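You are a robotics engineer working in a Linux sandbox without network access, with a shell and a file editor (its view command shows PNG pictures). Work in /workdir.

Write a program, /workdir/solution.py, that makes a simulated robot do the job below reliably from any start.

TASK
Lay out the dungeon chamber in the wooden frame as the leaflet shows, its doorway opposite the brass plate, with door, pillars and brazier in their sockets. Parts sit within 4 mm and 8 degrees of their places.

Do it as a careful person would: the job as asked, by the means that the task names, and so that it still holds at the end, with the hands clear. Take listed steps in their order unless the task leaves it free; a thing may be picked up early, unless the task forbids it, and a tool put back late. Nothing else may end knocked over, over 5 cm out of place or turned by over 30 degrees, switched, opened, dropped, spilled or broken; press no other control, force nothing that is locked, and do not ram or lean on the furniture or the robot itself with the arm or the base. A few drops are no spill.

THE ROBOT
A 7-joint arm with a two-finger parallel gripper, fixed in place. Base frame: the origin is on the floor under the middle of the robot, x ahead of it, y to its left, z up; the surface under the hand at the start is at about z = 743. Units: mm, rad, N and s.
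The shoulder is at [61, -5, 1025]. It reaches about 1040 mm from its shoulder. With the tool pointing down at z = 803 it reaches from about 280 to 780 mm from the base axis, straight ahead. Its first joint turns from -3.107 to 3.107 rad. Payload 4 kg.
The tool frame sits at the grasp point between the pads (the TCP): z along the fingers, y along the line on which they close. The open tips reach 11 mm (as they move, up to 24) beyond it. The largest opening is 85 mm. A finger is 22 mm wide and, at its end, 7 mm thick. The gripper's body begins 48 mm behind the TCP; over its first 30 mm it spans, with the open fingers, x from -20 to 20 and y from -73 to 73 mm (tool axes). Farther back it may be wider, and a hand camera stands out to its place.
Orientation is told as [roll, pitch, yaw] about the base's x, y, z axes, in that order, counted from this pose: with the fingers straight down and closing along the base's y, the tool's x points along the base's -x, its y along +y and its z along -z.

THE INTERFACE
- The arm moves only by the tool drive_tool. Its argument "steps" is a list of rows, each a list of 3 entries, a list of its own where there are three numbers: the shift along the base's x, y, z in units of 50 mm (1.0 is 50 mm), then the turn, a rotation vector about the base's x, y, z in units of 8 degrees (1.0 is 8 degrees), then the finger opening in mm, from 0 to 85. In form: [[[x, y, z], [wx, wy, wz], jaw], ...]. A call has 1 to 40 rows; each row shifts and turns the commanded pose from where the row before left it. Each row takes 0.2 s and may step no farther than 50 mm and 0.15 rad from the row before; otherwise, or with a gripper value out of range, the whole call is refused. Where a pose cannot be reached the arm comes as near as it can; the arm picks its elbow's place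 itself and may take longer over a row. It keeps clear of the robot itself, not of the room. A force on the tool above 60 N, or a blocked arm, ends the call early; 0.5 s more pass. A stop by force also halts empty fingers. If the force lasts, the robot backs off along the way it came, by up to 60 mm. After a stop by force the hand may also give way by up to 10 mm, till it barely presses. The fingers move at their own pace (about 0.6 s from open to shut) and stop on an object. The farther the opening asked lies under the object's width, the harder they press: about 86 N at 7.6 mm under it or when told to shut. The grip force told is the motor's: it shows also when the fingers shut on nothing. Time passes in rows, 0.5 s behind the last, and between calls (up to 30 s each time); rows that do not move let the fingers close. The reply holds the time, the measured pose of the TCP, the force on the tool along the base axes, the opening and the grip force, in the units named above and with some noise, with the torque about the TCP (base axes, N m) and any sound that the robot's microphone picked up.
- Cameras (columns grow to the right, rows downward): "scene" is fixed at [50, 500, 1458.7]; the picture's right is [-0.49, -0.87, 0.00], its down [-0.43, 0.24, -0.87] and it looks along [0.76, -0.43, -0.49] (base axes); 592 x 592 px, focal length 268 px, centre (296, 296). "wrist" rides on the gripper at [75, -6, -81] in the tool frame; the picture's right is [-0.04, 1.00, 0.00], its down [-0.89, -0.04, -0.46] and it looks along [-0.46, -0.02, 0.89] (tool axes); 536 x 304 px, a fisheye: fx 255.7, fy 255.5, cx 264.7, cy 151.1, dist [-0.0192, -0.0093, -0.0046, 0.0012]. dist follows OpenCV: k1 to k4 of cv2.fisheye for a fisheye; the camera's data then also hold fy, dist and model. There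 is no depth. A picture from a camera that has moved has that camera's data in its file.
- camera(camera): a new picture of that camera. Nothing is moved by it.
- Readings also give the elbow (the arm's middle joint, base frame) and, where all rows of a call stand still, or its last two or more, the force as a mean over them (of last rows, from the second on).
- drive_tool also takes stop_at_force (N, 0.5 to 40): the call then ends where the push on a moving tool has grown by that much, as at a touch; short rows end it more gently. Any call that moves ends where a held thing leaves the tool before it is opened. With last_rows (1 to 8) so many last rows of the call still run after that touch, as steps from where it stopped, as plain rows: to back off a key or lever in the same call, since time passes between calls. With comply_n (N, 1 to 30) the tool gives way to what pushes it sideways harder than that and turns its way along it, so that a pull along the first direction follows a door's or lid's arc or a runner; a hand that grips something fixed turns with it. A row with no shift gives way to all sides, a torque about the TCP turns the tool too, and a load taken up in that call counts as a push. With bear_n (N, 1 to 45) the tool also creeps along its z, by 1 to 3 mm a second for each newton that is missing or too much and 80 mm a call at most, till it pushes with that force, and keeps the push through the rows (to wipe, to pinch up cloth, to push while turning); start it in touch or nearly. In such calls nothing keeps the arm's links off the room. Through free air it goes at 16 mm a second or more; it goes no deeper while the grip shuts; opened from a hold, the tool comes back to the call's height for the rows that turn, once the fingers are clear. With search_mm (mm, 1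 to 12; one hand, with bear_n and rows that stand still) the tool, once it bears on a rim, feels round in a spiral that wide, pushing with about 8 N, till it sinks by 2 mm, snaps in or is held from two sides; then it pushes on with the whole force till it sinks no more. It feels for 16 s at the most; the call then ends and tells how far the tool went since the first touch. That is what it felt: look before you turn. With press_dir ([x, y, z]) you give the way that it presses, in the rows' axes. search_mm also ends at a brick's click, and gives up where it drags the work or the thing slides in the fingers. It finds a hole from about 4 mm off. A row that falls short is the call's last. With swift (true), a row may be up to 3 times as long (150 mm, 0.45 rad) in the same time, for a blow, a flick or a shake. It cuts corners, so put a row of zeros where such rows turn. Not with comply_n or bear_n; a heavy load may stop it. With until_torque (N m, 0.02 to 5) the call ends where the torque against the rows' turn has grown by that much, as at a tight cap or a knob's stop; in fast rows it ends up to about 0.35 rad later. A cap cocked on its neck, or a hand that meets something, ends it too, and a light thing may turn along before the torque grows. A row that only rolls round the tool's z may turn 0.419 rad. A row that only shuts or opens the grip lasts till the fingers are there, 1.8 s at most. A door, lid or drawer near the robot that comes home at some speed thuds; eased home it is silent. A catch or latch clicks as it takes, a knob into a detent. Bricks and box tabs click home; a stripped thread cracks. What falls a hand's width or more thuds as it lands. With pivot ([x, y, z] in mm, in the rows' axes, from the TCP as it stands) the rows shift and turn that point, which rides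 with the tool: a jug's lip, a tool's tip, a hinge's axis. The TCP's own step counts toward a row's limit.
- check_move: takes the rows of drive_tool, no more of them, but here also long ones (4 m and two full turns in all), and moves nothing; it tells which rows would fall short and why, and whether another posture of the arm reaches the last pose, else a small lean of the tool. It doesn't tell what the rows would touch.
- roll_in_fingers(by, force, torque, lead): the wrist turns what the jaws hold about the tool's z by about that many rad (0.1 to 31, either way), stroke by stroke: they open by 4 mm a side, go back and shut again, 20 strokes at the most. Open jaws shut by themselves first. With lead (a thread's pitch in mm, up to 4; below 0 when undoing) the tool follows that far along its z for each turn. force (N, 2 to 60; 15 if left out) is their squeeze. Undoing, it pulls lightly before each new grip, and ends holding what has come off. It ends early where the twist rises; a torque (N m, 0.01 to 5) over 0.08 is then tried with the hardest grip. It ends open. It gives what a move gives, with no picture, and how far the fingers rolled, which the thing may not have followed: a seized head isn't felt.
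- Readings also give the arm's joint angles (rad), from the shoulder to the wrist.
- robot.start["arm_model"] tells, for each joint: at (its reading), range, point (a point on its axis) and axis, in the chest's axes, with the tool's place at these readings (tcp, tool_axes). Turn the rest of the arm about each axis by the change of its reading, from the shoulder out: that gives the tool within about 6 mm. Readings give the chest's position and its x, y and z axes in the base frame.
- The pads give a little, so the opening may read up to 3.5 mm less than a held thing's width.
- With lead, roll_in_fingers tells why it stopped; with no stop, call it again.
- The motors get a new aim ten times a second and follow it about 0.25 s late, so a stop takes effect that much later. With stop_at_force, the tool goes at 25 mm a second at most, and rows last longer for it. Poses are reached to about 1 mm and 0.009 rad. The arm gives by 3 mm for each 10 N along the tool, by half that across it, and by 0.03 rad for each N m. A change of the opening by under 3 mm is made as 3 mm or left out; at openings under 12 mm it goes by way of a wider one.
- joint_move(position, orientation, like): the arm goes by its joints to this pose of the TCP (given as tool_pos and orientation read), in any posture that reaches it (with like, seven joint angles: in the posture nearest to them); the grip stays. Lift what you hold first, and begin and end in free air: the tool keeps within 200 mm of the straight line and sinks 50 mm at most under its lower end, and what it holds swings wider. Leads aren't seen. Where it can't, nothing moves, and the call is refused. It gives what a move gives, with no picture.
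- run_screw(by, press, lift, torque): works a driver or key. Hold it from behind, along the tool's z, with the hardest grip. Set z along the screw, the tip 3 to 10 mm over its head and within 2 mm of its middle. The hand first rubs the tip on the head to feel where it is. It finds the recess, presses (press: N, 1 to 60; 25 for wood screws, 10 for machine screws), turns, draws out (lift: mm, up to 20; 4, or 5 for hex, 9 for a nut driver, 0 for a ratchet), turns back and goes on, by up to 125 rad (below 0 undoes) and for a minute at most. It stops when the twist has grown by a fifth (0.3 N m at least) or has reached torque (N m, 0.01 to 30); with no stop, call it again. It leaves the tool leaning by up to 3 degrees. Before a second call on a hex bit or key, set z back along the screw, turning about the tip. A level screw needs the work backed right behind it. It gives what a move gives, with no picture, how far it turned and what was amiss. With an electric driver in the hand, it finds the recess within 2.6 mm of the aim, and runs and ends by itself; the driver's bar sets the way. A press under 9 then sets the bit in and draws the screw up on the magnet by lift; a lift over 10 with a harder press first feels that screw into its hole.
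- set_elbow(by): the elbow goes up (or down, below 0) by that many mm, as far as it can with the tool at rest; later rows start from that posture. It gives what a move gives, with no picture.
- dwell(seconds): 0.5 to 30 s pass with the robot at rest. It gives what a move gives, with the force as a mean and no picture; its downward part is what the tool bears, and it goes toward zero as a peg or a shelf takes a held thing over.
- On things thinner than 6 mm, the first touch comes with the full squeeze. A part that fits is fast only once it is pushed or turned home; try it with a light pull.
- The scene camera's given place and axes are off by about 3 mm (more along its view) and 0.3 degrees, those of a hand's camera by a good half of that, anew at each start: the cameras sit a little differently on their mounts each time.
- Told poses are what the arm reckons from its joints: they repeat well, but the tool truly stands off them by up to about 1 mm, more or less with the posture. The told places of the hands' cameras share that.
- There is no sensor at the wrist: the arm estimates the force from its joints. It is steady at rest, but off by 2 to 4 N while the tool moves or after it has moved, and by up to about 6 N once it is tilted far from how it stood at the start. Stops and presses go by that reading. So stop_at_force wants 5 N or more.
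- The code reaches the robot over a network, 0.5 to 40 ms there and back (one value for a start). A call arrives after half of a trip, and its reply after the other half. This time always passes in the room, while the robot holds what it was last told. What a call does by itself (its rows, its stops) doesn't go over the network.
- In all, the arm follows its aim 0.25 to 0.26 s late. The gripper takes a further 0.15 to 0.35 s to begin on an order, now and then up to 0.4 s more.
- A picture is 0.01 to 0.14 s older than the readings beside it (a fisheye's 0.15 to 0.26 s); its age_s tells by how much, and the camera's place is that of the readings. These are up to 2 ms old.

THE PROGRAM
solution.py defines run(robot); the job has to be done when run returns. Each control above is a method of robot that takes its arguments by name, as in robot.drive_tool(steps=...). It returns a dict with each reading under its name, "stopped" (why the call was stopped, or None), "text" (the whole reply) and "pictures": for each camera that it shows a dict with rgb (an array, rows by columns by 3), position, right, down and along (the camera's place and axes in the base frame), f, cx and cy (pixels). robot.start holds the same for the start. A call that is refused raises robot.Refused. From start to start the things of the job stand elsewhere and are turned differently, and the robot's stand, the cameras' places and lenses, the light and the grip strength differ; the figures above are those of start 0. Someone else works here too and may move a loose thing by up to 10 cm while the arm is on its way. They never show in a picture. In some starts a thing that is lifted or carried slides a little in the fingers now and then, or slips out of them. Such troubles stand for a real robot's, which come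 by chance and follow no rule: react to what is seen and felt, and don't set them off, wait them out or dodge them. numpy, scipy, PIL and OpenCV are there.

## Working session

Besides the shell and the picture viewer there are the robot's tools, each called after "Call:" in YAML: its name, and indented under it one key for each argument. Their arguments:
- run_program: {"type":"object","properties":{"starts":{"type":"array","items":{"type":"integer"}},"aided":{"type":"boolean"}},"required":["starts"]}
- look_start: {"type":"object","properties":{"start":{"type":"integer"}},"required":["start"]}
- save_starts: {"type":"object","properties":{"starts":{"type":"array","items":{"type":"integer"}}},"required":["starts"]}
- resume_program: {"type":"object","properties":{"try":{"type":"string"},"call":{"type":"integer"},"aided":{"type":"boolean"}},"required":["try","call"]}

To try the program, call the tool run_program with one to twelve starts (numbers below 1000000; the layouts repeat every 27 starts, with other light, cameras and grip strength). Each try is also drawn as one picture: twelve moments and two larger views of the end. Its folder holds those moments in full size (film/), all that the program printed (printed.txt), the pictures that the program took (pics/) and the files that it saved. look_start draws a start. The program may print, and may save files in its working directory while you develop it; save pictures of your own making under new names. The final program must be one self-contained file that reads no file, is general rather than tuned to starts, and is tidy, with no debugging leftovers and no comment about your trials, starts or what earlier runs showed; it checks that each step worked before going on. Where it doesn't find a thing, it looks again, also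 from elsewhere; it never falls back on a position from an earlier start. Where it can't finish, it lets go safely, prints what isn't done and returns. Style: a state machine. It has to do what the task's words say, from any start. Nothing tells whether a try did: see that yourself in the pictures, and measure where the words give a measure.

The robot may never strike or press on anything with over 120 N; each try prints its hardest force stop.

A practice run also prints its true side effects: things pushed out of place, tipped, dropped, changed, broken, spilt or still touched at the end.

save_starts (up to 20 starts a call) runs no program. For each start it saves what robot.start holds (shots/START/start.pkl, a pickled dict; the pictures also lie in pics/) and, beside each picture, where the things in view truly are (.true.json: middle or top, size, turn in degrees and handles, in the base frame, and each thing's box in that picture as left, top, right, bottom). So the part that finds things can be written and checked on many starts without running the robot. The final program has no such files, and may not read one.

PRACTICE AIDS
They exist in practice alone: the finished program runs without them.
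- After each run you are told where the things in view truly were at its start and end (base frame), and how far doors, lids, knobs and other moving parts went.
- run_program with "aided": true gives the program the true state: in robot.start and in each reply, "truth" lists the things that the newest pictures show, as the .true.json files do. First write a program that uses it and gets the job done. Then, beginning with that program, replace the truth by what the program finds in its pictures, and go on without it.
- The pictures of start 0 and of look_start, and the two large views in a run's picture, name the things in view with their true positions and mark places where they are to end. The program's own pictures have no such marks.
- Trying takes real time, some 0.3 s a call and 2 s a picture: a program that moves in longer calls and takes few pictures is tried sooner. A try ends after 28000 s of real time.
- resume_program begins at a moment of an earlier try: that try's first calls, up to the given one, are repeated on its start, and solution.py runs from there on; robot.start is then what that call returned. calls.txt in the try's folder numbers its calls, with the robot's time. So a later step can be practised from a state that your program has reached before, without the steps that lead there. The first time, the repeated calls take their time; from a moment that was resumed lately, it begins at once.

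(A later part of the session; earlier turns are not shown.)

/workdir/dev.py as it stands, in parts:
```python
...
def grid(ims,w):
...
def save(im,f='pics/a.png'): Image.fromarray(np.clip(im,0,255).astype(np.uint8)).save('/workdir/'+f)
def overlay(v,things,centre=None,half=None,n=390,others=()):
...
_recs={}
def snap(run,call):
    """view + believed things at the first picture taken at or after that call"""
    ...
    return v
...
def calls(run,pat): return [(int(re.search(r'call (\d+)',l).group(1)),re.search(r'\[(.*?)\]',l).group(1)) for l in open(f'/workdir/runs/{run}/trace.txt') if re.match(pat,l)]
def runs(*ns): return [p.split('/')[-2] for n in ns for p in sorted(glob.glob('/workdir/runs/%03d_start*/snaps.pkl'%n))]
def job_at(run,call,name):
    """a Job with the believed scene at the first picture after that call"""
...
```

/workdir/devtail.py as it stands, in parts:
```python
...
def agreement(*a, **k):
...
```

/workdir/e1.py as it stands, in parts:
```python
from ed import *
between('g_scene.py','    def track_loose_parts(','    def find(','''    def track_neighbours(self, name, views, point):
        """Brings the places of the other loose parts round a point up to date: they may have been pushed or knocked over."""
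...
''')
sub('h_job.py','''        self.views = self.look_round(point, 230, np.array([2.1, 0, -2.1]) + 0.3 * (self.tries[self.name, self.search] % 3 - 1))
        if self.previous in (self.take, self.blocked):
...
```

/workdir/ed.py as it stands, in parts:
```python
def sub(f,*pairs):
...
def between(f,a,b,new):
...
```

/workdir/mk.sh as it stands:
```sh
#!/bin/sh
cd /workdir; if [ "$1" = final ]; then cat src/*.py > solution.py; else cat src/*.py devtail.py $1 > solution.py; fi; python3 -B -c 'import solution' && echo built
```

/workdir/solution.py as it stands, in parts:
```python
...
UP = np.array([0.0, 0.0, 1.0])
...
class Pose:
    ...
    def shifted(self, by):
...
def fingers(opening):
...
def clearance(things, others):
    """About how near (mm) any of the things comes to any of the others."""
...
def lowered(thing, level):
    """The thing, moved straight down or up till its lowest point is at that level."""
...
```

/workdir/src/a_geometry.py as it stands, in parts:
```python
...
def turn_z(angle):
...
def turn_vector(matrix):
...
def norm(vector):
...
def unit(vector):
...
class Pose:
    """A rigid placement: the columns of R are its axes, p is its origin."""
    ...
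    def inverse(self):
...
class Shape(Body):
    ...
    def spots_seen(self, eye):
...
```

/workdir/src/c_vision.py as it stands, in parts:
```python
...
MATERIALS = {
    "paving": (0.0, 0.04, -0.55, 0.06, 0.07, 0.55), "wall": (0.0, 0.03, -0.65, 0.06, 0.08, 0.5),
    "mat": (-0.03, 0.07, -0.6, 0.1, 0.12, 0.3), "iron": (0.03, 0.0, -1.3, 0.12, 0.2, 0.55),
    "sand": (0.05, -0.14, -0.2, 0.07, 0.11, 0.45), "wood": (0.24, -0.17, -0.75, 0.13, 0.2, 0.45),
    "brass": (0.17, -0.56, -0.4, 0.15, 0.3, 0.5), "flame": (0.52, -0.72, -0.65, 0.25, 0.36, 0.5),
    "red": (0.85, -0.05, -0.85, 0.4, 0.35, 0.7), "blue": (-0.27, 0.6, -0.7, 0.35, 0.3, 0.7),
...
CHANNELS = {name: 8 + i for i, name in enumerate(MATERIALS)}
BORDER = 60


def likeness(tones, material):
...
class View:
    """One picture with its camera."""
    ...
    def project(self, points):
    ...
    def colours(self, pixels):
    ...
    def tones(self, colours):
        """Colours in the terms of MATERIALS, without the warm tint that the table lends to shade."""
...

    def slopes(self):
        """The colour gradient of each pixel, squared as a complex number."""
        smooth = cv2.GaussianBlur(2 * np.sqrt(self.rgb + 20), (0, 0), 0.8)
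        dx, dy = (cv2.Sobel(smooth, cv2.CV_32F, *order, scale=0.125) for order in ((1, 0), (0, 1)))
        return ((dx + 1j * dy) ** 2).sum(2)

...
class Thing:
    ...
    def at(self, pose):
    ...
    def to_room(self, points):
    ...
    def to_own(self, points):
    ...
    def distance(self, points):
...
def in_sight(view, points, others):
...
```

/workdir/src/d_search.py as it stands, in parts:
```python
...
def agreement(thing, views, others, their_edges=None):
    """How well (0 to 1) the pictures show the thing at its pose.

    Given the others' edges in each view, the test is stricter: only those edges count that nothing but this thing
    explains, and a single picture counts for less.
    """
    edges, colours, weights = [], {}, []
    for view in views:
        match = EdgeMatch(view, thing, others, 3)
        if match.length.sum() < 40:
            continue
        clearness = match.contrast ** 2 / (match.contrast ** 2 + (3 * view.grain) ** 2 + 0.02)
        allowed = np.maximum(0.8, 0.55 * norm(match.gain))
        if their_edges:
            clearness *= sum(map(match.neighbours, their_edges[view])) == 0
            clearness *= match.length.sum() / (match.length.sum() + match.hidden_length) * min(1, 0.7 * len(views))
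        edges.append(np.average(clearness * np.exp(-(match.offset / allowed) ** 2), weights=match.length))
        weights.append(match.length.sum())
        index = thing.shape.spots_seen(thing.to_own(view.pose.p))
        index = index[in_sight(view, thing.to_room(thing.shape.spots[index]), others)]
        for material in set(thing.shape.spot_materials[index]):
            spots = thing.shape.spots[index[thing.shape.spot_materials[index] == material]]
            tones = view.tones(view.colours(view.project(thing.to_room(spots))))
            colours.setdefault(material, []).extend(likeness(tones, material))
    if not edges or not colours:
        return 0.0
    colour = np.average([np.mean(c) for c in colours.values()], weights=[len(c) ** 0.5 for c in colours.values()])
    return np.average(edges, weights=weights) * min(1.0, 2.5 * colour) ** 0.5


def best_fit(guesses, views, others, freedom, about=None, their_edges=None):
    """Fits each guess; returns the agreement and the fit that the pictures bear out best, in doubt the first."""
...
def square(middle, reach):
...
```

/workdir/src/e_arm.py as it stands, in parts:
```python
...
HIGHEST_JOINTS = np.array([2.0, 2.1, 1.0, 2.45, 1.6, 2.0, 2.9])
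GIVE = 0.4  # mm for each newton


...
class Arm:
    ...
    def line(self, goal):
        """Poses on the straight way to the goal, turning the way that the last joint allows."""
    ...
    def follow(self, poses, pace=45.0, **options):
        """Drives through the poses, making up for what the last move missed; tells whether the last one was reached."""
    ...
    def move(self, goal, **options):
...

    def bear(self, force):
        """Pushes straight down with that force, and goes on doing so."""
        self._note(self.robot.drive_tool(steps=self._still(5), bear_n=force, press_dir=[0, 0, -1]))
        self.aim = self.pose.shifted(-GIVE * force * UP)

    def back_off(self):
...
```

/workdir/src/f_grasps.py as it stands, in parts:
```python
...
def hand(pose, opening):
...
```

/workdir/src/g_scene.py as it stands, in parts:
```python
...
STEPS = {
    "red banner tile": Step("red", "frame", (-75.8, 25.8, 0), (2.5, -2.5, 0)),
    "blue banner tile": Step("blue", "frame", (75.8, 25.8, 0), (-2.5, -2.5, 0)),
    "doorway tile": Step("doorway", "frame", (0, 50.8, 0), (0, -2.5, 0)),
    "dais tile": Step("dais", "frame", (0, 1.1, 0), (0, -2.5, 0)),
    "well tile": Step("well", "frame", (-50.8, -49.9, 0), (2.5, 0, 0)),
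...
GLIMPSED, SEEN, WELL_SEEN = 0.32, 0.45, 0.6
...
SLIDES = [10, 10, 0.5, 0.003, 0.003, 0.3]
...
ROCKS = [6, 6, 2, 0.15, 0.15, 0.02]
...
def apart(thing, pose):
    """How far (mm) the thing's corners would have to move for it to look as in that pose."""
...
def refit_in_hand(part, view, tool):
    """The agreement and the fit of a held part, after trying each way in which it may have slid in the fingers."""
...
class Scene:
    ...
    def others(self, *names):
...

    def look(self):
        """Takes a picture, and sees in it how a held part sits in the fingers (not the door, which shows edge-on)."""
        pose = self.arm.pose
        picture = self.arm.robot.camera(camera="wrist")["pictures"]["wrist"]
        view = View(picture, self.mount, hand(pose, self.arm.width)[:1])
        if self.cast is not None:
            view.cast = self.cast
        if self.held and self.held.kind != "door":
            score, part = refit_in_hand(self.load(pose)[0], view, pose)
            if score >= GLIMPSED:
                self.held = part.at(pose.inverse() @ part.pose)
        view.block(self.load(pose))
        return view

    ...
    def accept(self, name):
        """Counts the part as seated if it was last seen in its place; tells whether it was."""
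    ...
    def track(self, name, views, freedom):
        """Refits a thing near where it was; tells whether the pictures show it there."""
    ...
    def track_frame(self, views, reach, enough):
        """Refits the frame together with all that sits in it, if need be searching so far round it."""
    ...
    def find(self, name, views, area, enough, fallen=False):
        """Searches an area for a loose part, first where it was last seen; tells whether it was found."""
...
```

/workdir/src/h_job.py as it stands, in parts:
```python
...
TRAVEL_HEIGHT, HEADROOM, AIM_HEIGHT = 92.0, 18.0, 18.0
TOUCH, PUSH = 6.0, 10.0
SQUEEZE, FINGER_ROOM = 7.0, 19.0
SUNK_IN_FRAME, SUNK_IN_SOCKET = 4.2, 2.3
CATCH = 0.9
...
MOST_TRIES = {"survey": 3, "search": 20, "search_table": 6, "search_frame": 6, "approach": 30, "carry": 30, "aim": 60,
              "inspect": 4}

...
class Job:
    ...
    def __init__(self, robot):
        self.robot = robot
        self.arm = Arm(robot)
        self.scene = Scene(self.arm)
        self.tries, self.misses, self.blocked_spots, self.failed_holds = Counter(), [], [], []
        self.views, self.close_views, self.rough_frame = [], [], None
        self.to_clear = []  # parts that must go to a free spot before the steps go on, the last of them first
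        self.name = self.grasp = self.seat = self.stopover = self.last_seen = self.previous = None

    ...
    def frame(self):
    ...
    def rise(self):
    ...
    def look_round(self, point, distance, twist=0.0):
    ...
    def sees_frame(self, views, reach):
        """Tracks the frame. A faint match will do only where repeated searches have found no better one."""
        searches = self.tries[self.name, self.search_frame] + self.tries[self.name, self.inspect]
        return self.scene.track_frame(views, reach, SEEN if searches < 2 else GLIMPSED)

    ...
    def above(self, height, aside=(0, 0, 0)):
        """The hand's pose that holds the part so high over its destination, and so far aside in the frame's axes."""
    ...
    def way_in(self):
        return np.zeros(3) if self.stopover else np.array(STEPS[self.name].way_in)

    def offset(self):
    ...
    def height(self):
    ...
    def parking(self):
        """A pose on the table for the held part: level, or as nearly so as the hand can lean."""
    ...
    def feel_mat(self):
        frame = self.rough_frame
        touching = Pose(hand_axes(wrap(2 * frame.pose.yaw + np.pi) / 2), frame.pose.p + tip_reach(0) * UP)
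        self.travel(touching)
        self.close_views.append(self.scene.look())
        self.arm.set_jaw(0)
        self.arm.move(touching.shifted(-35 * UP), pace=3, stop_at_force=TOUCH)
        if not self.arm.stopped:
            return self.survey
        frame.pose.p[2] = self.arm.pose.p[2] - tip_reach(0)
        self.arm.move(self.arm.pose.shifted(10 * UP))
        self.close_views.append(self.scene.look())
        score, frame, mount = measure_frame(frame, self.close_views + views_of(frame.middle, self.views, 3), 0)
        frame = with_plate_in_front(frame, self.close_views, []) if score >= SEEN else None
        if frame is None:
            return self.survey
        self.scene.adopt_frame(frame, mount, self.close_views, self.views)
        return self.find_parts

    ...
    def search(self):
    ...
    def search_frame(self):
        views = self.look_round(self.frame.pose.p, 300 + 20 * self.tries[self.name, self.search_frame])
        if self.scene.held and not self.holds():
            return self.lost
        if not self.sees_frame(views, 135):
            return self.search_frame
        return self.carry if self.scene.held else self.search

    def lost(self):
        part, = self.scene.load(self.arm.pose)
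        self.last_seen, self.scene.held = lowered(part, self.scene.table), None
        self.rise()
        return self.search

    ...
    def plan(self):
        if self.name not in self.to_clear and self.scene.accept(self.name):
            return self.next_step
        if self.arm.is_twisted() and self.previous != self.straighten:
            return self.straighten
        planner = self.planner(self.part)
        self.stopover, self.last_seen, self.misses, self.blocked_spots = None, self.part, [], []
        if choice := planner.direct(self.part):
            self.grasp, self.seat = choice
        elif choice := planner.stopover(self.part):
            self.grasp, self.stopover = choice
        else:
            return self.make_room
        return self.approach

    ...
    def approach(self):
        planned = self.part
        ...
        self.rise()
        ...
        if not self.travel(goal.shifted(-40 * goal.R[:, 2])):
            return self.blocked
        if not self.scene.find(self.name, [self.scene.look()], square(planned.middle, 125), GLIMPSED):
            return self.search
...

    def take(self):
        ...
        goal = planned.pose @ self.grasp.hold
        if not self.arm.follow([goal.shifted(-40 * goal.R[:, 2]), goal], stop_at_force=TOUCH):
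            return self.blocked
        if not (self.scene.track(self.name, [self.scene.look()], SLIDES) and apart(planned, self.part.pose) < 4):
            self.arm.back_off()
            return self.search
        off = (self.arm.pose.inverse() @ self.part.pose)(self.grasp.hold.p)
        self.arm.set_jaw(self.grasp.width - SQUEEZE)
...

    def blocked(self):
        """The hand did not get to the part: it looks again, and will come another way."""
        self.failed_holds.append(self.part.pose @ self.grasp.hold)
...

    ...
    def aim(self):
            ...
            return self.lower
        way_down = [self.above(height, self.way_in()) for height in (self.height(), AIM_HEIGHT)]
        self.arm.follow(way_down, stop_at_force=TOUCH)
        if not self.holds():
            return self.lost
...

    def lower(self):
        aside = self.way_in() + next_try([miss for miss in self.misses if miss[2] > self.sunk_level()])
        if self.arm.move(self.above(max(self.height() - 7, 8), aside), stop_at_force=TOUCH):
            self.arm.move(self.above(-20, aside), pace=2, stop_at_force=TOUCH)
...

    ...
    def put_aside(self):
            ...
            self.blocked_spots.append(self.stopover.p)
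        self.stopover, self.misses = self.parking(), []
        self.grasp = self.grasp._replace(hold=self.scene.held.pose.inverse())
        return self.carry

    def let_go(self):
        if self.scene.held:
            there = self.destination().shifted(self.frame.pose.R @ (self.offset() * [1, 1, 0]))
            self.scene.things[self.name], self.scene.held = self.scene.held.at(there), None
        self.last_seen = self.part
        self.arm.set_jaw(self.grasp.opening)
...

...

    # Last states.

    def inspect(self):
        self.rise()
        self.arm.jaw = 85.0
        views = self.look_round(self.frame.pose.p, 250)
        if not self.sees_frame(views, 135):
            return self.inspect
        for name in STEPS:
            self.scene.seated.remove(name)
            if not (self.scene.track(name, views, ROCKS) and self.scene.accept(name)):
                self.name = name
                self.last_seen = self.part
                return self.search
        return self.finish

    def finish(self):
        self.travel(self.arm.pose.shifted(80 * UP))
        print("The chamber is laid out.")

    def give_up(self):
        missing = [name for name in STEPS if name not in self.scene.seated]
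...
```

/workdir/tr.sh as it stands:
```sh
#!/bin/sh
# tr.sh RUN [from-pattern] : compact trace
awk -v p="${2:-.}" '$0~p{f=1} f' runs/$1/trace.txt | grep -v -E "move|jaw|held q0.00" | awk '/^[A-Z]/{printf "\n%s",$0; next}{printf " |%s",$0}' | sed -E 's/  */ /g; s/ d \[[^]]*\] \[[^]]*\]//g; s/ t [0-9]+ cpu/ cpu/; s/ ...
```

```bash
cd /workdir && cat >> dev.py <<'E'
def pic(run,n,like,width):
    """view from a final-build run's saved picture; calibration from the dev run 'like' of the same start"""
    def load(n):
        d=json.load(open(f'/workdir/runs/{run}/pics/{n:03d}_wrist.json')); d['rgb']=np.array(Image.open(f'/workdir/runs/{run}/pics/{n:03d}_wrist.png').convert('RGB')); return d
    s=snap(like,30); cam=s.hand.inverse()@s.told; d=load(n); h=View(d).told@cam.inverse(); h=Pose(Rotation.from_matrix(h.R).as_matrix(),h.p)
    v=View(d,Pose(*s.snap['mount']),hand(h,width)[:1]); v.cast=s.cast; v.hand=h; v.things=s.things; v.snap=s.snap
    return v
E
python3 - <<'E'
from dev import *
np.set_printoptions(precision=1,suppress=True,linewidth=200)
R,L='038_start19','039_start19'
v=pic(R,229,L,32); p=min((t for t in v.things.values() if t.kind=='pillar'),key=lambda t:norm(t.pose.p-[734,462,740]))
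ims=[]
for n in (229,231):
    v=pic(R,n,L,32); q,p=best_fit([p],[v],[],SLIDES); print(n,'q %.2f'%q,p.pose.p,np.degrees(p.pose.yaw),'hand',v.hand.p,np.degrees(np.arccos(-v.hand.R[2,2]))); ims.append(overlay(v,[p]))
held=p.at(v.hand.inverse()@p.pose); h0=held
for n in (235,237,240,242,245):
    v=pic(R,n,L,17); q0=agreement(h0.at(v.hand@h0.pose),[v],[]); q,t=refit_in_hand(held.at(v.hand@held.pose),v,v.hand); held=t.at(v.hand.inverse()@t.pose)
    print(n,'q0 %.2f q %.2f'%(q0,q),'foot',t.pose.p,'tilt %.1f'%np.degrees(t.pose.tilt),'d',held.pose.p-h0.pose.p,np.degrees(turn_vector(held.pose.R@h0.pose.R.T)),'hand',v.hand.p,np.degrees(np.arccos(-v.hand.R[2,2])),v.snap['table']); ims.append(overlay(v,[t]))
save(grid(ims,4))
E
grep -c . runs/039_start46/trace.txt; ./tr.sh 039_start46 "PLAN .right pillar" 260 | head -16;  ./tr.sh 039_start15 "PLAN .left pillar" 260 | head -16
```

```text
229 q 0.81 [732.  462.3 734.6] 84.1689468581192 hand [710.5 465.7 856. ] 29.630799803365033
231 q 0.53 [732.9 461.8 734.2] 83.17012683681652 hand [730.1 461.5 792. ] 29.574710303935603
235 q0 0.14 q 0.14 foot [541.9 339.9 828.9] tilt 1.5 d [1.7 0.  1. ] [-0.   1.6  0. ] hand [537.2 340.  886.8] 29.448679768063258 734.6622382765804
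237 q0 0.15 q 0.38 foot [566.6 337.5 760. ] tilt 25.8 d [27.4 -0.1  6.6] [ 0.1 25.7 -0.1] hand [536.8 340.6 809.9] 29.688940793528786 734.6622382765804
240 q0 0.22 q 0.41 foot [454.7 360.3 833.9] tilt 12.0 d [28.2 -0.2  6.7] [ 0.1 26.5 -0.2] hand [437.4 361.4 889.7] 15.056612578615107 734.6622382765804
242 q0 0.37 q 0.38 foot [ 501.1 -120.3  833.7] tilt 2.6 d [28.4 -0.4  6.9] [ 0.1 26.8 -0.3] hand [ 498.3 -121.2  892.2] 0.24617702705466704 734.6622382765804
245 q0 0.39 q 0.41 foot [ 500.7 -116.9  755.7] tilt 1.4 d [27.  -0.9  9.7] [ 0.5 27.4 -0.4] hand [ 498.5 -118.6  817.1] 1.0809933343404228 734.6622382765804
358

PLAN [right pillar] call 184 cpu 80 | cost 11.4 width 18.3 hold [ 0. 2.3 57.7] stopover [540. 340. 734.6] q [ 0.7 1.3 0. 0.6 0.5 1. -1.1] tilt 0
APPROACH [right pillar] call 184 cpu 81 | see right pillar True q0.83 err [-0.1 -0.1 -0.4] yaw 0.5 tilt 0/0
TAKE [right pillar] call 187 cpu 81 | see right pillar True q0.76 err [ 0. 1. -0.3] yaw 0.5 tilt 0/0
CARRY [right pillar] call 190 cpu 81
AIM [right pillar] call 192 cpu 81 | held q0.24/0.38 err [-3.1 0. -2.4] yaw -0.5 tilt 6/1
AIM [right pillar] call 194 cpu 81 | held q0.54/0.58 err [-2.9 -0.6 -2.5] yaw -0.5 tilt 0/7
LOWER [right pillar] call 195 cpu 81 | offset [-0.2 -0.3 -1.9] F [-2.4 -2. -0.6]
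LET_GO [right pillar] call 197 cpu 81
CHECK [right pillar] call 199 cpu 81 | see right pillar True q0.38 err [-8.2 0.2 -0.4] yaw -3.0 tilt 0/0
NEXT_STEP [right pillar] call 200 cpu 81
PLAN [right pillar] call 200 cpu 81 | cost 11.4 width 18.3 hold [ 0. 2.3 57.7] stopover [540. 340. 734.6] q [ 0.8 0.8 0. 1.7 1. 0.5 -1.8] tilt 0
STRAIGHTEN [right pillar] call 200 cpu 81
PLAN [right pillar] call 203 cpu 81 | cost 0.0 width 18.3 hold [ 0. -0. 58.3] stopover None q [ 0.6 0.9 0. 1.3 0. 1. -0.8] tilt 0
APPROACH [right pillar] call 203 cpu 81 | see right pillar True q0.47 err [-0.3 -1.1 -0.4] yaw 1.0 tilt 0/0
PLAN [right pillar] call 205 cpu 82 | cost 0.0 width 18.3 hold [ 0. -0. 58.3] stopover None q [ 0.6 0.9 0. 1.3 -0. 1. -0.7] tilt 0

PLAN [left pillar] call 179 cpu 82 | cost 23.6 width 18.4 hold [-6.8 0. 75.8] stopover [500. 380. 747.4] q [ 0.4 1.2 0. 0.6 -0.4 0.9 0.8] tilt 0
APPROACH [left pillar] call 179 cpu 83 | see left pillar True q0.81 err [-0.8 -0.3 -1.5] yaw 0.6 tilt 0/0
TAKE [left pillar] call 182 cpu 83 | see left pillar True q0.81 err [-0.7 -0.1 -1.4] yaw 1.0 tilt 0/0
CARRY [left pillar] call 185 cpu 83 | !! stop 186 stopped in row 7: the held thing left the tool; the commanded pose is now the measured one 
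LOST [left pillar] call 186 cpu 83
SEARCH [left pillar] call 186 cpu 83 | see left pillar True q0.58 err [ 0.2 -0.2 -0.3] yaw 7.5 tilt 90/90
PLAN [left pillar] call 192 cpu 85 | cost 30.4 width 18.4 hold [-14.9 0. 65. ] stopover [500. 380. 747.4] q [ 0.9 1.2 0. 1.2 1.4 0.8 -2.1] tilt 90
APPROACH [left pillar] call 192 cpu 86 | see left pillar True q0.58 err [-0.4 0.8 -0.3] yaw 5.4 tilt 90/90
TAKE [left pillar] call 194 cpu 86 | see left pillar True q0.75 err [-0.5 0.2 -0.4] yaw -2.9 tilt 90/90
CARRY [left pillar] call 197 cpu 86
AIM [left pillar] call 199 cpu 86 | held q0.70/0.71 err [-0.5 0.3 -0.4] yaw 0.5 tilt 1/1
AIM [left pillar] call 201 cpu 86 | held q0.68/0.69 err [-0.7 -0.2 -0.3] yaw 0.3 tilt 0/1
LOWER [left pillar] call 202 cpu 86 | offset [-0.1 0.1 0.9] F [-0.5 3.7 2.7]
LET_GO [left pillar] call 204 cpu 86
CHECK [left pillar] call 206 cpu 86 | see left pillar True q0.68 err [-0.8 0.8 -1.2] yaw 1.4 tilt 0/0
```

View /workdir/pics/a.png

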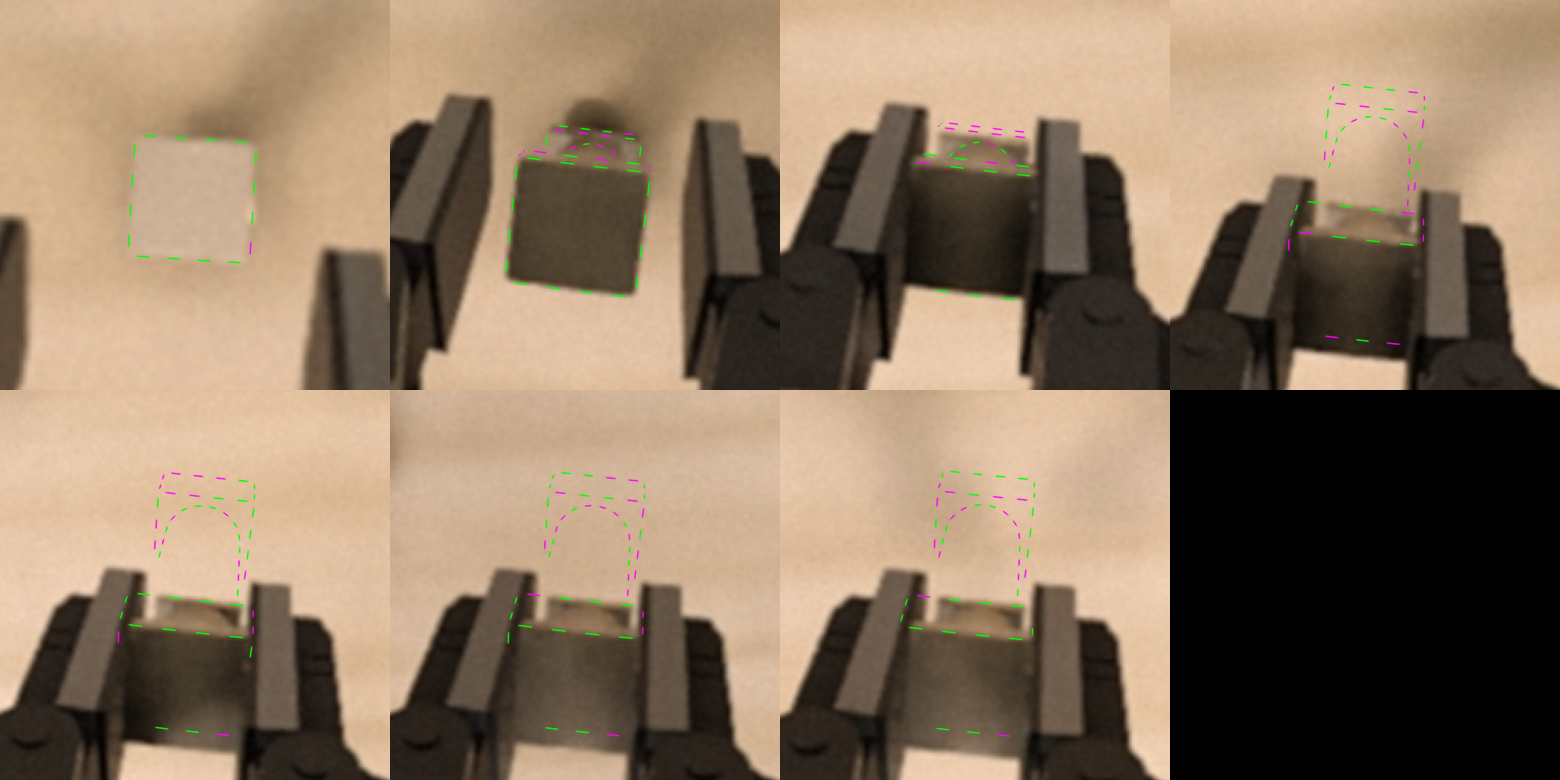

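```bash
cd /workdir
cat > t12.py <<'E'
from dev import *
np.set_printoptions(precision=1,suppress=True,linewidth=200)
R,L='038_start19','039_start19'
j,_=job_at(L,30,'right pillar'); c=j.scene
c.things={'frame':c.things['frame']}
V=[pic(R,n,L,85) for n in (263,265,267)]
print(c.find('right pillar',V,square(np.array([485,-118,0]),60),SEEN,fallen=True)); p=c.things['right pillar']; print(p.middle,p.pose.R[:,2])
ims=[overlay(v,[p]) for v in V[:2]]
for n in (269,272,283,285,296,298):
    v=pic(R,n,L,32); q,t=best_fit([p],[v],[],SLIDES); print(n,'q %.2f apart %.1f'%(q,apart(p,t.pose)),t.middle); ims.append(overlay(v,[t]))
save(grid(ims,4))
E
python3 t12.py
```

```text
True
[ 484.5 -117.5  745. ] [ 1.  -0.1 -0. ]
269 q 0.73 apart 1.1 [ 483.7 -116.9  744.9]
272 q 0.27 apart 1.5 [ 483.5 -116.4  744.9]
283 q 0.71 apart 0.7 [ 484.4 -116.8  744.9]
285 q 0.27 apart 1.2 [ 483.8 -116.5  744.7]
296 q 0.73 apart 1.7 [ 483.6 -116.2  744.9]
298 q 0.26 apart 1.6 [ 483.4 -116.3  744.9]
```

View /workdir/pics/a.png

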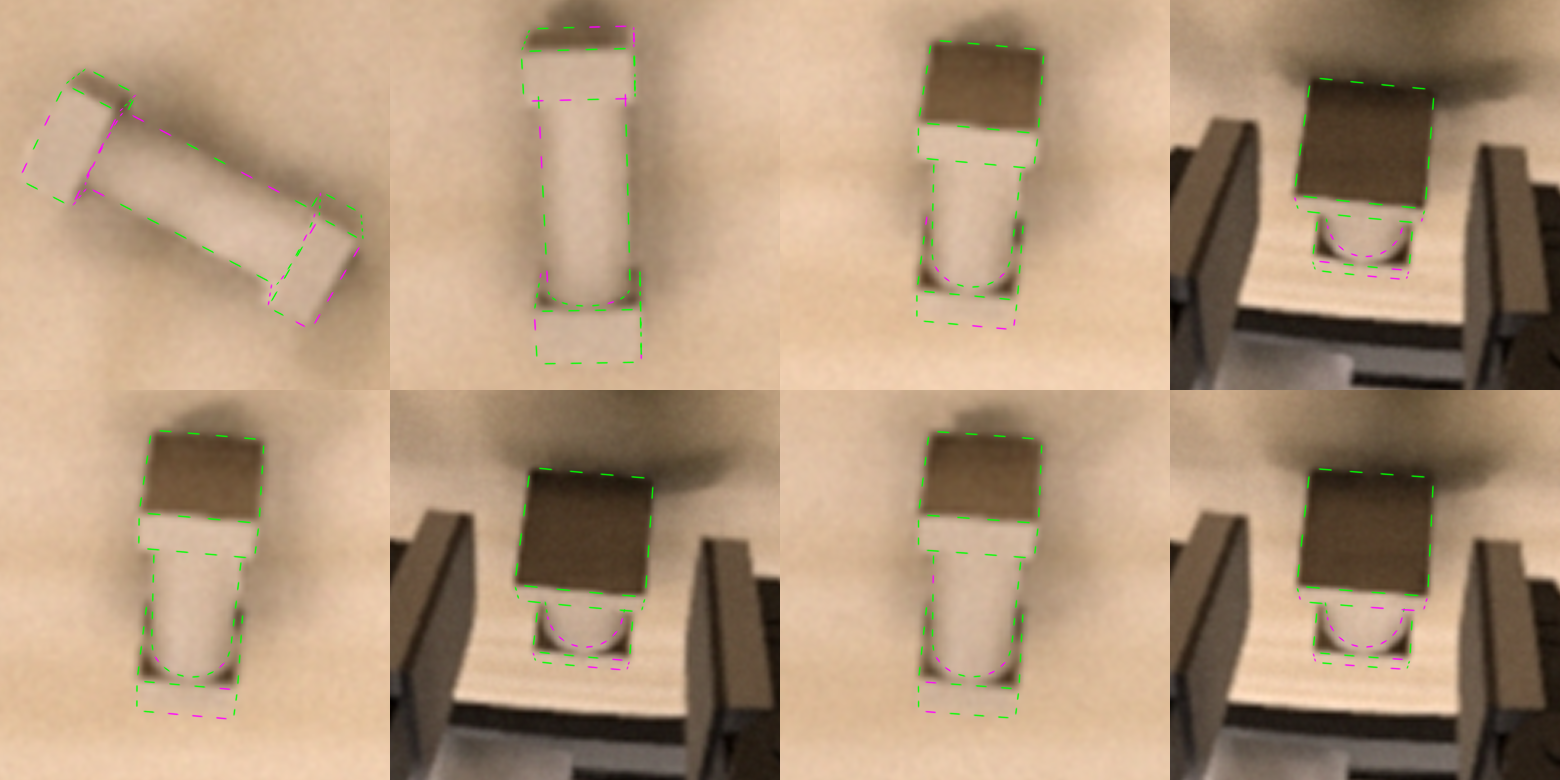

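```bash
cd /workdir && cat ed.py; cat >> t12.py <<'E'
def tones_of(t,v):
    i=t.shape.spots_seen(t.to_own(v.pose.p)); s=t.to_room(t.shape.spots[i]); s=s[in_sight(v,s,[])]; T=v.tones(v.colours(v.project(s)))
    print(len(s),'tones',np.median(T,0).round(2).tolist(),'likeness %.2f'%likeness(T,'sand').mean(),'dist to fingers',np.percentile(v.in_the_way[0].distance(s),[0,50,100]))
tones_of(t,v)
v=pic(R,231,L,32); t=p.at(Pose(turn_z(np.radians(83.2)),[732.9,461.8,734.2])); tones_of(t,v); h=v.hand.inverse()@t.pose
for n in (235,237): v=pic(R,n,L,17); tones_of(t.at(v.hand@h),v)
E
python3 t12.py | tail -4
python3 - <<'E'
from dev import *
# false stops: stopover let-go heights, blocked counts
H=[];B=0;N=0
for r in runs(*range(28,40)):
    T=open(f'runs/{r}/trace.txt').read(); N+=1; B+=T.count('BLOCKED')
    for m in re.finditer(r'LOWER \[([^\]]*)\][^A-Z]*(?:F[^A-Z]*|True[^A-Z]*|False[^A-Z]*)*LET_GO',T):
        o=re.findall(r'offset \[([^\]]*)\]',m.group(0))[-1].split(); H.append((float(o[2]),r,m.group(1)))
print(N,B,len(H),sorted(H)[-6:],sorted(H)[:3])
E
```

```text
def sub(f,*pairs):
    p='/workdir/src/'+f if '/' not in f else f; s=open(p).read()
    for a,b in zip(pairs[::2],pairs[1::2]):
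        assert s.count(a)==1,(f,s.count(a),a); s=s.replace(a,b)
    open(p,'w').write(s)
def between(f,a,b,new):
    p='/workdir/src/'+f; s=open(p).read(); assert s.count(a)==1,(f,s.count(a),a); i=s.index(a); j=s.index(b,i+1) if b else len(s)
    open(p,'w').write(s[:i]+new+s[j:])
9 tones [0.14000000059604645, -0.1899999976158142, -1.0499999523162842] likeness 0.06 dist to fingers [11.2 12.4 15.6]
9 tones [0.03999999910593033, -0.12999999523162842, -0.9200000166893005] likeness 0.27 dist to fingers [11.2 12.4 15.5]
9 tones [0.019999999552965164, -0.07999999821186066, -1.3899999856948853] likeness 0.03 dist to fingers [3.7 4.9 8. ]
9 tones [0.019999999552965164, -0.07000000029802322, -1.350000023841858] likeness 0.05 dist to fingers [3.7 4.9 8. ]
61 5 81 [(5.4, '028_start118', 'doorway tile'), (6.1, '028_start56', 'door'), (6.9, '028_start113', 'door'), (7.6, '030_start146', 'door'), (10.5, '032_start172', 'door'), (11.8, '039_start19', 'well tile')] [(-10.1, '029_start115', 'doorway tile'), (-2.0, '028_start117', 'red banner tile'), (-1.9, '039_start46', 'right pillar')]
```

```bash
cd /workdir && python3 - <<'E'
from ed import *
sub('c_vision.py','''BORDER = 60
''','''BORDER = 60
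SHADOW = 20.0
''','''    def slopes(self):''','''    def likeness_at(self, points, material):
        """How like the material each point looks. In the shadow of the fingers it may be darker by any amount."""
        tones = self.tones(self.colours(self.project(points)))
        for tips in self.in_the_way[:1]:
            shaded = tips.distance(points) < SHADOW
            tones[shaded, 2] = tones[shaded, 2].clip(MATERIALS[material][2])
        return likeness(tones, material)

    def slopes(self):''')
sub('d_search.py','''            tones = view.tones(view.colours(view.project(thing.to_room(spots))))
            colours.setdefault(material, []).extend(likeness(tones, material))
''','''            colours.setdefault(material, []).extend(view.likeness_at(thing.to_room(spots), material))
''')
E
python3 t12.py | head -8
cat > t13.py <<'E'
from dev import *
np.set_printoptions(precision=1,suppress=True,linewidth=200)
R,L='038_start19','039_start19'
v=pic(R,229,L,32); p=min((t for t in v.things.values() if t.kind=='pillar'),key=lambda t:norm(t.pose.p-[734,462,740]))
ims=[]
for n in (229,231):
    v=pic(R,n,L,32); q,p=best_fit([p],[v],[],SLIDES); print(n,'q %.2f'%q,p.pose.p); ims.append(overlay(v,[p]))
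held=p.at(v.hand.inverse()@p.pose); h0=held
for n in (235,237,240,242,245):
    v=pic(R,n,L,17); q0=agreement(h0.at(v.hand@h0.pose),[v],[]); q,t=refit_in_hand(held.at(v.hand@held.pose),v,v.hand); held=t.at(v.hand.inverse()@t.pose)
    print(n,'q0 %.2f q %.2f'%(q0,q),'d',held.pose.p-h0.pose.p,np.degrees(turn_vector(held.pose.R@h0.pose.R.T))); ims.append(overlay(v,[t]))
save(grid(ims,4))
E
python3 t13.py
python3 - <<'E'
from dev import *
A=[]
for r in runs(*range(28,40)):
    name=None
    for l in open(f'runs/{r}/trace.txt'):
        if l[0].isupper() and '[' in l: name=re.search(r'\[(.*?)\]',l).group(1)
        m=re.match(r'\s+held q([\d.]+)/([\d.]+) d \[(.*?)\] \[(.*?)\] (.*)',l)
        if m and name!='door': A.append((float(m.group(2)),round(norm(np.array(m.group(3).split(),float)),1),m.group(4),r,name,m.group(5)))
print(len(A))
for a in sorted(A)[:14]: print(a)
E
```

```text
True
[ 484.5 -117.5  745. ] [ 1.  -0.1 -0. ]
269 q 0.73 apart 1.1 [ 483.7 -116.9  744.9]
272 q 0.66 apart 1.5 [ 483.5 -116.4  744.9]
283 q 0.71 apart 0.7 [ 484.4 -116.8  744.9]
285 q 0.69 apart 1.2 [ 483.8 -116.5  744.7]
296 q 0.73 apart 1.7 [ 483.6 -116.2  744.9]
298 q 0.65 apart 1.6 [ 483.4 -116.3  744.9]
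229 q 0.81 [732.  462.3 734.6]
231 q 0.65 [732.9 461.8 734.2]
235 q0 0.51 q 0.96 d [-14.9  -0.   -2.2] [  0.1 -13.1  -0.1]
237 q0 0.43 q 0.96 d [-14.8  -0.1  -2.4] [  0.2 -13.1  -0.2]
240 q0 0.44 q 0.97 d [-14.6  -0.1  -2.7] [  0.2 -13.1  -0.3]
242 q0 0.40 q 0.98 d [-14.3  -0.1  -2.7] [  0.2 -13.   -0.3]
245 q0 0.42 q 0.99 d [-14.3  -0.1  -2.8] [  0.3 -13.   -0.3]
1262
(0.21, np.float64(0.0), '0. 0. 0.', '028_start115', 'doorway tile', 'err [-2.7  9.4  6.8] yaw -0.9 tilt 0/14')
(0.28, np.float64(0.0), '0. 0. 0.', '028_start115', 'doorway tile', 'err [  0.3 -11.9  41.9] yaw 0.2 tilt 0/47')
(0.28, np.float64(0.0), '0. 0. 0.', '028_start115', 'doorway tile', 'err [-3.4  9.7  6.2] yaw -0.8 tilt 0/14')
(0.3, np.float64(0.0), '0. 0. 0.', '028_start115', 'doorway tile', 'err [ -0.8 -12.2  43.4] yaw -1.8 tilt 0/48')
(0.31, np.float64(0.0), '0. 0. 0.', '028_start115', 'doorway tile', 'err [  0.2 -10.9  41.9] yaw 0.2 tilt 0/47')
(0.31, np.float64(0.0), '0. 0. 0.', '028_start115', 'doorway tile', 'err [  0.8 -11.5  41.6] yaw 0.3 tilt 0/47')
(0.31, np.float64(0.0), '0. 0. 0.', '028_start115', 'doorway tile', 'err [ -1.1 -13.2  43. ] yaw -1.8 tilt 0/48')
(0.32, np.float64(0.0), '0. 0. 0.', '028_start115', 'doorway tile', 'err [-8.7  4.5  6.3] yaw -0.8 tilt 0/14')
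(0.33, np.float64(0.0), '0. 0. 0.', '028_start115', 'doorway tile', 'err [-9.1  4.5  6.6] yaw -0.8 tilt 1/14')
(0.36, np.float64(0.2), '0.  0.1 0.1', '028_start115', 'doorway tile', 'err [-8.3  4.7  5.6] yaw -0.9 tilt 0/14')
(0.36, np.float64(1.3), ' 1.3 -0.6  0.1', '028_start115', 'doorway tile', 'err [ -0.1 -12.4  43.9] yaw -0.2 tilt 1/47')
(0.36, np.float64(1.4), '-0.4 -0.9  0.2', '028_start115', 'doorway tile', 'err [ 8.6 -9.4 44.5] yaw -1.0 tilt 1/48')
(0.38, np.float64(2.7), '-0.  -6.2  0. ', '039_start46', 'right pillar', 'err [-3.1  0.  -2.4] yaw -0.5 tilt 6/1')
(0.4, np.float64(0.4), '1.1 0.2 0.4', '028_start115', 'doorway tile', 'err [ 8.5 -9.2 44.4] yaw -1.1 tilt 1/48')
```

```bash
cd /workdir && python3 - <<'E'
from dev import *
A=[]
for r in runs(*range(28,40)):
    if r=='028_start115': continue
    name=None; S={s['call']:s for s in pickle.load(open(f'runs/{r}/snaps.pkl','rb'))}
    for l in open(f'runs/{r}/trace.txt'):
        if l[0].isupper() and '[' in l and 'call' in l: name=re.search(r'\[(.*?)\]',l).group(1); call=int(re.search(r'call (\d+)',l).group(1))
        m=re.match(r'\s+held q([\d.]+)/([\d.]+) d \[(.*?)\] \[(.*?)\] (.*)',l)
        if m and name!='door' and call+1 in S:
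            R=S[call+1]['pose'][0]; slant=np.degrees(np.arccos((R@unit(np.array([75.,-6,-81])))[2]))
            A.append((float(m.group(2)),round(float(slant)),m.group(4),r,name,m.group(5)))
for a in sorted(A)[:6]: print(a)
print()
for a in sorted((a for a in A if 'pillar' in a[4] or 'braz' in a[4]),key=lambda a:a[1])[:30]: print(a)
E
```

```text
(0.38, 13, '-0.  -6.2  0. ', '039_start46', 'right pillar', 'err [-3.1  0.  -2.4] yaw -0.5 tilt 6/1')
(0.46, 47, ' 0.2 -0.1 -1.1', '033_start197', 'blue banner tile', 'err [ 2.2 -0.3 25. ] yaw 1.3 tilt 0/4')
(0.48, 43, ' 0.3  4.1 -0.2', '033_start197', 'blue banner tile', 'err [ 1.3 -0.5 25.8] yaw 0.3 tilt 4/0')
(0.48, 44, ' 0.5 -3.8 -2.1', '034_start189', 'brazier', 'err [1.8 0.9 2.9] yaw 1.7 tilt 87/94')
(0.5, 95, '-0.1 -0.1 -0.2', '030_start142', 'left pillar', 'err [-0.4 -0.5 -0.7] yaw -0.2 tilt 0/1')
(0.53, 43, '-0.2 -0.1  0.1', '028_start113', 'right pillar', 'err [-0.2  0.1 -0.6] yaw 0.3 tilt 0/0')

(0.58, 7, '-0.  -0.3  0. ', '039_start46', 'right pillar', 'err [-2.9 -0.6 -2.5] yaw -0.5 tilt 0/7')
(0.82, 10, '-0.1 -2.7 -1.7', '033_start190', 'brazier', 'err [-0.9 -0.3 -1.2] yaw -3.4 tilt 3/3')
(0.71, 10, ' 0.1 -0.1 -0.1', '033_start192', 'left pillar', 'err [-0.2 -0.  -0.5] yaw 0.5 tilt 0/0')
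(0.75, 11, ' 0.1  0.1 -0.1', '033_start192', 'left pillar', 'err [ 0.  -0.6 -0.6] yaw -0.6 tilt 0/0')
(0.83, 11, ' 0.4 -1.  -1. ', '035_start197', 'brazier', 'err [ 1.1  0.4 -0.2] yaw 1.3 tilt 1/2')
(0.85, 12, ' 0.5 -0.1 -1. ', '032_start171', 'brazier', 'err [ 1.  -0.2 -0.2] yaw 1.4 tilt 0/1')
(0.87, 12, '-0.  -0.1 -0.3', '032_start171', 'brazier', 'err [ 0.9 -0.2 -0.4] yaw 1.6 tilt 0/1')
(0.81, 12, ' 0.4 -0.4  0. ', '033_start190', 'brazier', 'err [-0.3 -0.3 -1. ] yaw -2.3 tilt 0/1')
(0.81, 12, ' 0.2 -2.4 -1.4', '034_start189', 'brazier', 'err [ 0.   0.5 -1.3] yaw -2.8 tilt 3/3')
(0.81, 12, '-0.4 -0.2  0.1', '035_start197', 'brazier', 'err [ 1.3  0.5 -1. ] yaw 1.1 tilt 0/1')
(0.38, 13, '-0.  -6.2  0. ', '039_start46', 'right pillar', 'err [-3.1  0.  -2.4] yaw -0.5 tilt 6/1')
(0.8, 14, ' 0.3 -0.1 -0.3', '034_start189', 'brazier', 'err [-0.1  0.7 -0.6] yaw -2.3 tilt 0/1')
(0.86, 19, '-0.  -0.1 -1. ', '032_start163', 'brazier', 'err [ 0.2 -0.4 -0.6] yaw -2.9 tilt 0/1')
(0.81, 20, '0.  0.5 0.1', '028_start55', 'brazier', 'err [ 0.5 -0.6 -0.4] yaw 2.0 tilt 0/0')
(0.81, 20, '-0.1  0.4  0.1', '030_start136', 'brazier', 'err [-1.  -0.2 -0.3] yaw -0.7 tilt 1/1')
(0.65, 20, '-0.3  3.1  0.1', '030_start142', 'right pillar', 'err [ 0.1  1.  -1. ] yaw -0.6 tilt 3/0')
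(0.73, 20, '-0.  -0.5 -0.1', '032_start163', 'brazier', 'err [ 0.5  0.8 -0.4] yaw -2.7 tilt 0/0')
(0.75, 20, '0.4 0.8 2.7', '032_start163', 'brazier', 'err [ 0.1 -0.1 -0.3] yaw -5.5 tilt 2/0')
(0.67, 20, '-0.4  2.6 -0.1', '036_start223', 'right pillar', 'err [ 0.2 -0.5 -2.9] yaw -0.3 tilt 3/0')
(0.64, 20, '-0.5 -0.4 -0.2', '039_start12', 'left pillar', 'err [ 0.8 -0.5 -1.5] yaw -0.5 tilt 1/0')
(0.65, 20, '0.6 0.  0. ', '039_start12', 'left pillar', 'err [ 0.1  0.5 -0.8] yaw 0.1 tilt 1/1')
(0.83, 21, '-0.4 -0.5 -0.3', '028_start55', 'brazier', 'err [ 0.  -0.6 -0.4] yaw 1.6 tilt 1/0')
(0.66, 21, '-0.9  0.3 -0. ', '029_start115', 'left pillar', 'err [ 0.1 -1.4 -0.8] yaw -0.2 tilt 1/2')
(0.74, 21, ' 0.3 -0.3 -0. ', '029_start115', 'left pillar', 'err [-0.3 -1.8 -0.9] yaw -0.2 tilt 0/1')
(0.77, 21, '-0.  -0.8 -2.1', '030_start136', 'brazier', 'err [-0.7 -0.6 -0.4] yaw 1.1 tilt 1/1')
(0.81, 21, '-0.2 -2.5 -1.9', '032_start163', 'brazier', 'err [-0.1  0.4 -0.2] yaw -3.3 tilt 3/3')
(0.65, 21, '0.3 1.7 0.1', '032_start169', 'right pillar', 'err [-0.4 -1.4 -2.5] yaw -0.2 tilt 2/1')
(0.8, 21, ' 0.2  0.3 -0. ', '036_start217', 'brazier', 'err [-0.8 -0.  -0.3] yaw 0.5 tilt 0/0')
(0.78, 21, '-0.4 -0.1 -0.1', '036_start217', 'brazier', 'err [-0.5 -0.8 -0.4] yaw 0.4 tilt 1/1')
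(0.65, 22, '0.2 0.1 0.1', '032_start169', 'right pillar', 'err [-0.3 -1.8 -2.6] yaw -0.3 tilt 0/1')
```

```bash
cd /workdir && python3 - <<'E'
from ed import *
sub('g_scene.py','''    def look(self):
        """Takes a picture, and sees in it how a held part sits in the fingers (not the door, which shows edge-on)."""
''','''    def shows_held(self):
        """Whether the camera sees enough of the held part to fit it. A door's edge or a pillar's end is too little."""
        end_on = abs(unit(self.camera.p) @ self.held.pose.R[:, 2]) > 0.9
        return not (self.held.kind == "door" or self.held.kind == "pillar" and end_on)

    def look(self):
        """Takes a picture, and sees in it how a held part sits in the fingers."""
''','''        if self.held and self.held.kind != "door":
            score, part = refit_in_hand(self.load(pose)[0], view, pose)
            if score >= GLIMPSED:''','''        if self.held and self.shows_held():
            score, part = refit_in_hand(self.load(pose)[0], view, pose)
            if score >= SEEN:''')
sub('e_arm.py','''GIVE = 0.4  # mm for each newton
''','''TOUCH, PUSH = 6.0, 10.0
GIVE = 0.4  # mm for each newton
''','''    def bear(self, force):''','''    def descend(self, poses, pace=45.0):
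        """Drives down through the poses; tells whether the way was free. The force is an estimate: it feels twice."""
        if self.follow(poses, pace, stop_at_force=TOUCH):
            return True
        rest = [pose for pose in poses[:-1] if pose.p[2] < self.pose.p[2]]
        return self.follow(rest + poses[-1:], pace, stop_at_force=TOUCH)

    def bear(self, force):''')
sub('h_job.py','''TOUCH, PUSH = 6.0, 10.0
''','','''"inspect": 4}''','''"inspect": 15}''',
'''        self.name = self.grasp =''','''        self.mishap = None  # a part that fell or jammed, and so may have shifted what was seated
        self.name = self.grasp =''',
'''        searches = self.tries[self.name, self.search_frame] + self.tries[self.name, self.inspect]
        return self.scene.track_frame(views, reach, SEEN if searches < 2 else GLIMPSED)''',
'''        return self.scene.track_frame(views, reach, SEEN if self.tries[self.name, self.search_frame] < 2 else GLIMPSED)''',
'''        return np.zeros(3) if self.stopover else np.array(STEPS[self.name].way_in)
''','''        """How far beside its destination the part is lowered. Seated parts of later steps leave no room for that."""
        later = set(list(STEPS)[list(STEPS).index(self.name):])
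        return np.zeros(3) if self.stopover or later & set(self.scene.seated) else np.array(STEPS[self.name].way_in)
''',
'''        self.arm.move(touching.shifted(-35 * UP), pace=3, stop_at_force=TOUCH)
''','''        self.arm.descend(self.arm.line(touching.shifted(-35 * UP)), pace=3)
''',
'''        return self.carry if self.scene.held else self.search
''','''        if self.scene.held:
            return self.carry
        return self.search if self.name else self.inspect
''',
'''        self.last_seen, self.scene.held = lowered(part, self.scene.table), None
''','''        self.last_seen, self.scene.held, self.mishap = lowered(part, self.scene.table), None, self.name
''',
'''        if self.name not in self.to_clear and self.scene.accept(self.name):
            return self.next_step
''','''        if self.name not in self.to_clear:
            if self.scene.accept(self.name):
                return self.next_step
            if self.name == self.mishap:
                if clearance([self.part], [self.scene.things[name] for name in self.scene.seated]) > 3:
                    return self.inspect
                self.to_clear.append(self.name)
''',
'''        if not self.arm.follow([goal.shifted(-40 * goal.R[:, 2]), goal], stop_at_force=TOUCH):''',
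'''        if not self.arm.descend([goal.shifted(-40 * goal.R[:, 2]), goal]):''',
'''            self.arm.back_off()
            return self.search
        off =''','''            return self.blocked
        off =''',
'''"""The hand did not get to the part: it looks again, and will come another way."""''',
'''"""The hand did not get to the part, or did not see it there: it looks again, and will come another way."""''',
'''        way_down = [self.above(height, self.way_in()) for height in (self.height(), AIM_HEIGHT)]
        self.arm.follow(way_down, stop_at_force=TOUCH)
''','''        self.arm.descend([self.above(height, self.way_in()) for height in (self.height(), AIM_HEIGHT)])
''',
'''        if self.arm.move(self.above(max(self.height() - 7, 8), aside), stop_at_force=TOUCH):''',
'''        if self.arm.descend([self.above(max(self.height() - 7, 8), aside)]):''',
'''        self.stopover, self.misses = self.parking(), []
''','''        self.stopover, self.misses, self.mishap = self.parking(), [], self.name
''')
between('h_job.py','    # Last states.','    def finish','''    def inspect(self):
        """Looks over all that is seated: after a mishap, and at the end."""
        self.rise()
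        self.arm.jaw = 85.0
        views = self.look_round(self.frame.pose.p, 250)
        if not self.sees_frame(views, 135):
            return self.search_frame
        for name in [name for name in STEPS if name in self.scene.seated]:
            self.scene.seated.remove(name)
            if not (self.scene.track(name, views, ROCKS) and self.scene.accept(name)):
                self.name = name
                self.last_seen = self.part
                return self.search
        self.mishap = None
        return self.next_step if self.name else self.finish

    # Last states.

''')
E
./mk.sh final; awk 'length>120' solution.py
python3 - <<'E'
from dev import *
np.set_printoptions(precision=1,suppress=True,linewidth=200)
# does the inspection notice a seated tile that is believed N mm from where it truly is?
import random
random.seed(1)
for run in runs(36)[:4]:
    c0=calls(run,'INSPECT')[-1][0]; j,v=job_at(run,c0,None); c=j.scene
    S=[s['call'] for s in _recs[run][1] if s['call']>c0] if False else None
    V=[v]; 
    for _ in range(2): V.append(snap(run,V[-1].snap['call']))
    out=[]
    for name in ('red banner tile','doorway tile','dais tile','well tile'):
        t=c.things[name]
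        for d in (4,6,9,14,25):
            a=random.choice((0,1,2,3))*np.pi/2+t.pose.yaw; g=t.at(t.pose.shifted(d*turn_z(a)@X))
            q,f=best_fit([g],V,c.others(name),ROCKS); moved=apart(g,f.pose)
            out.append('%d:%.2f/%.0f%s'%(d,q,moved,'!!' if q>=GLIMPSED and moved<2.8 else ''))
        out.append('(%.2f)|'%best_fit([t],V,c.others(name),ROCKS)[0])
    print(' '.join(out))
E
```

```text
built
4:0.69/4 6:0.49/4 9:0.38/2!! 14:0.41/2!! 25:0.43/2!! (0.69)| 4:0.59/5 6:0.42/3 9:0.37/4 14:0.35/3 25:0.53/5 (0.71)| 4:0.53/1!! 6:0.48/1!! 9:0.42/7 14:0.37/2!! 25:0.36/4 (0.72)| 4:0.83/5 6:0.39/1!! 9:0.43/2!! 14:0.42/3 25:0.31/1 (0.83)|
4:0.78/3 6:0.39/3 9:0.44/6 14:0.42/4 25:0.47/2!! (0.78)| 4:0.77/5 6:0.45/5 9:0.48/2!! 14:0.29/3 25:0.38/6 (0.77)| 4:0.47/4 6:0.47/1!! 9:0.48/2!! 14:0.33/2!! 25:0.29/1 (0.73)| 4:0.84/4 6:0.38/1!! 9:0.37/3!! 14:0.33/3 25:0.38/3 (0.83)|
4:0.74/3 6:0.37/3!! 9:0.47/5 14:0.34/6 25:0.49/3!! (0.74)| 4:0.72/3 6:0.71/6 9:0.41/1!! 14:0.35/3 25:0.35/6 (0.72)| 4:0.74/5 6:0.44/3 9:0.42/2!! 14:0.37/2!! 25:0.29/1 (0.74)| 4:0.79/4 6:0.39/1!! 9:0.37/2!! 14:0.34/3 25:0.35/3 (0.79)|
4:0.63/4 6:0.62/6 9:0.43/1!! 14:0.33/7 25:0.42/1!! (0.62)| 4:0.60/4 6:0.40/4 9:0.35/1!! 14:0.33/2!! 25:0.31/2 (0.60)| 4:0.47/3 6:0.39/2!! 9:0.40/4 14:0.36/10 25:0.30/4 (0.64)| 4:0.72/4 6:0.39/3!! 9:0.38/3 14:0.34/3 25:0.34/3 (0.72)|
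```

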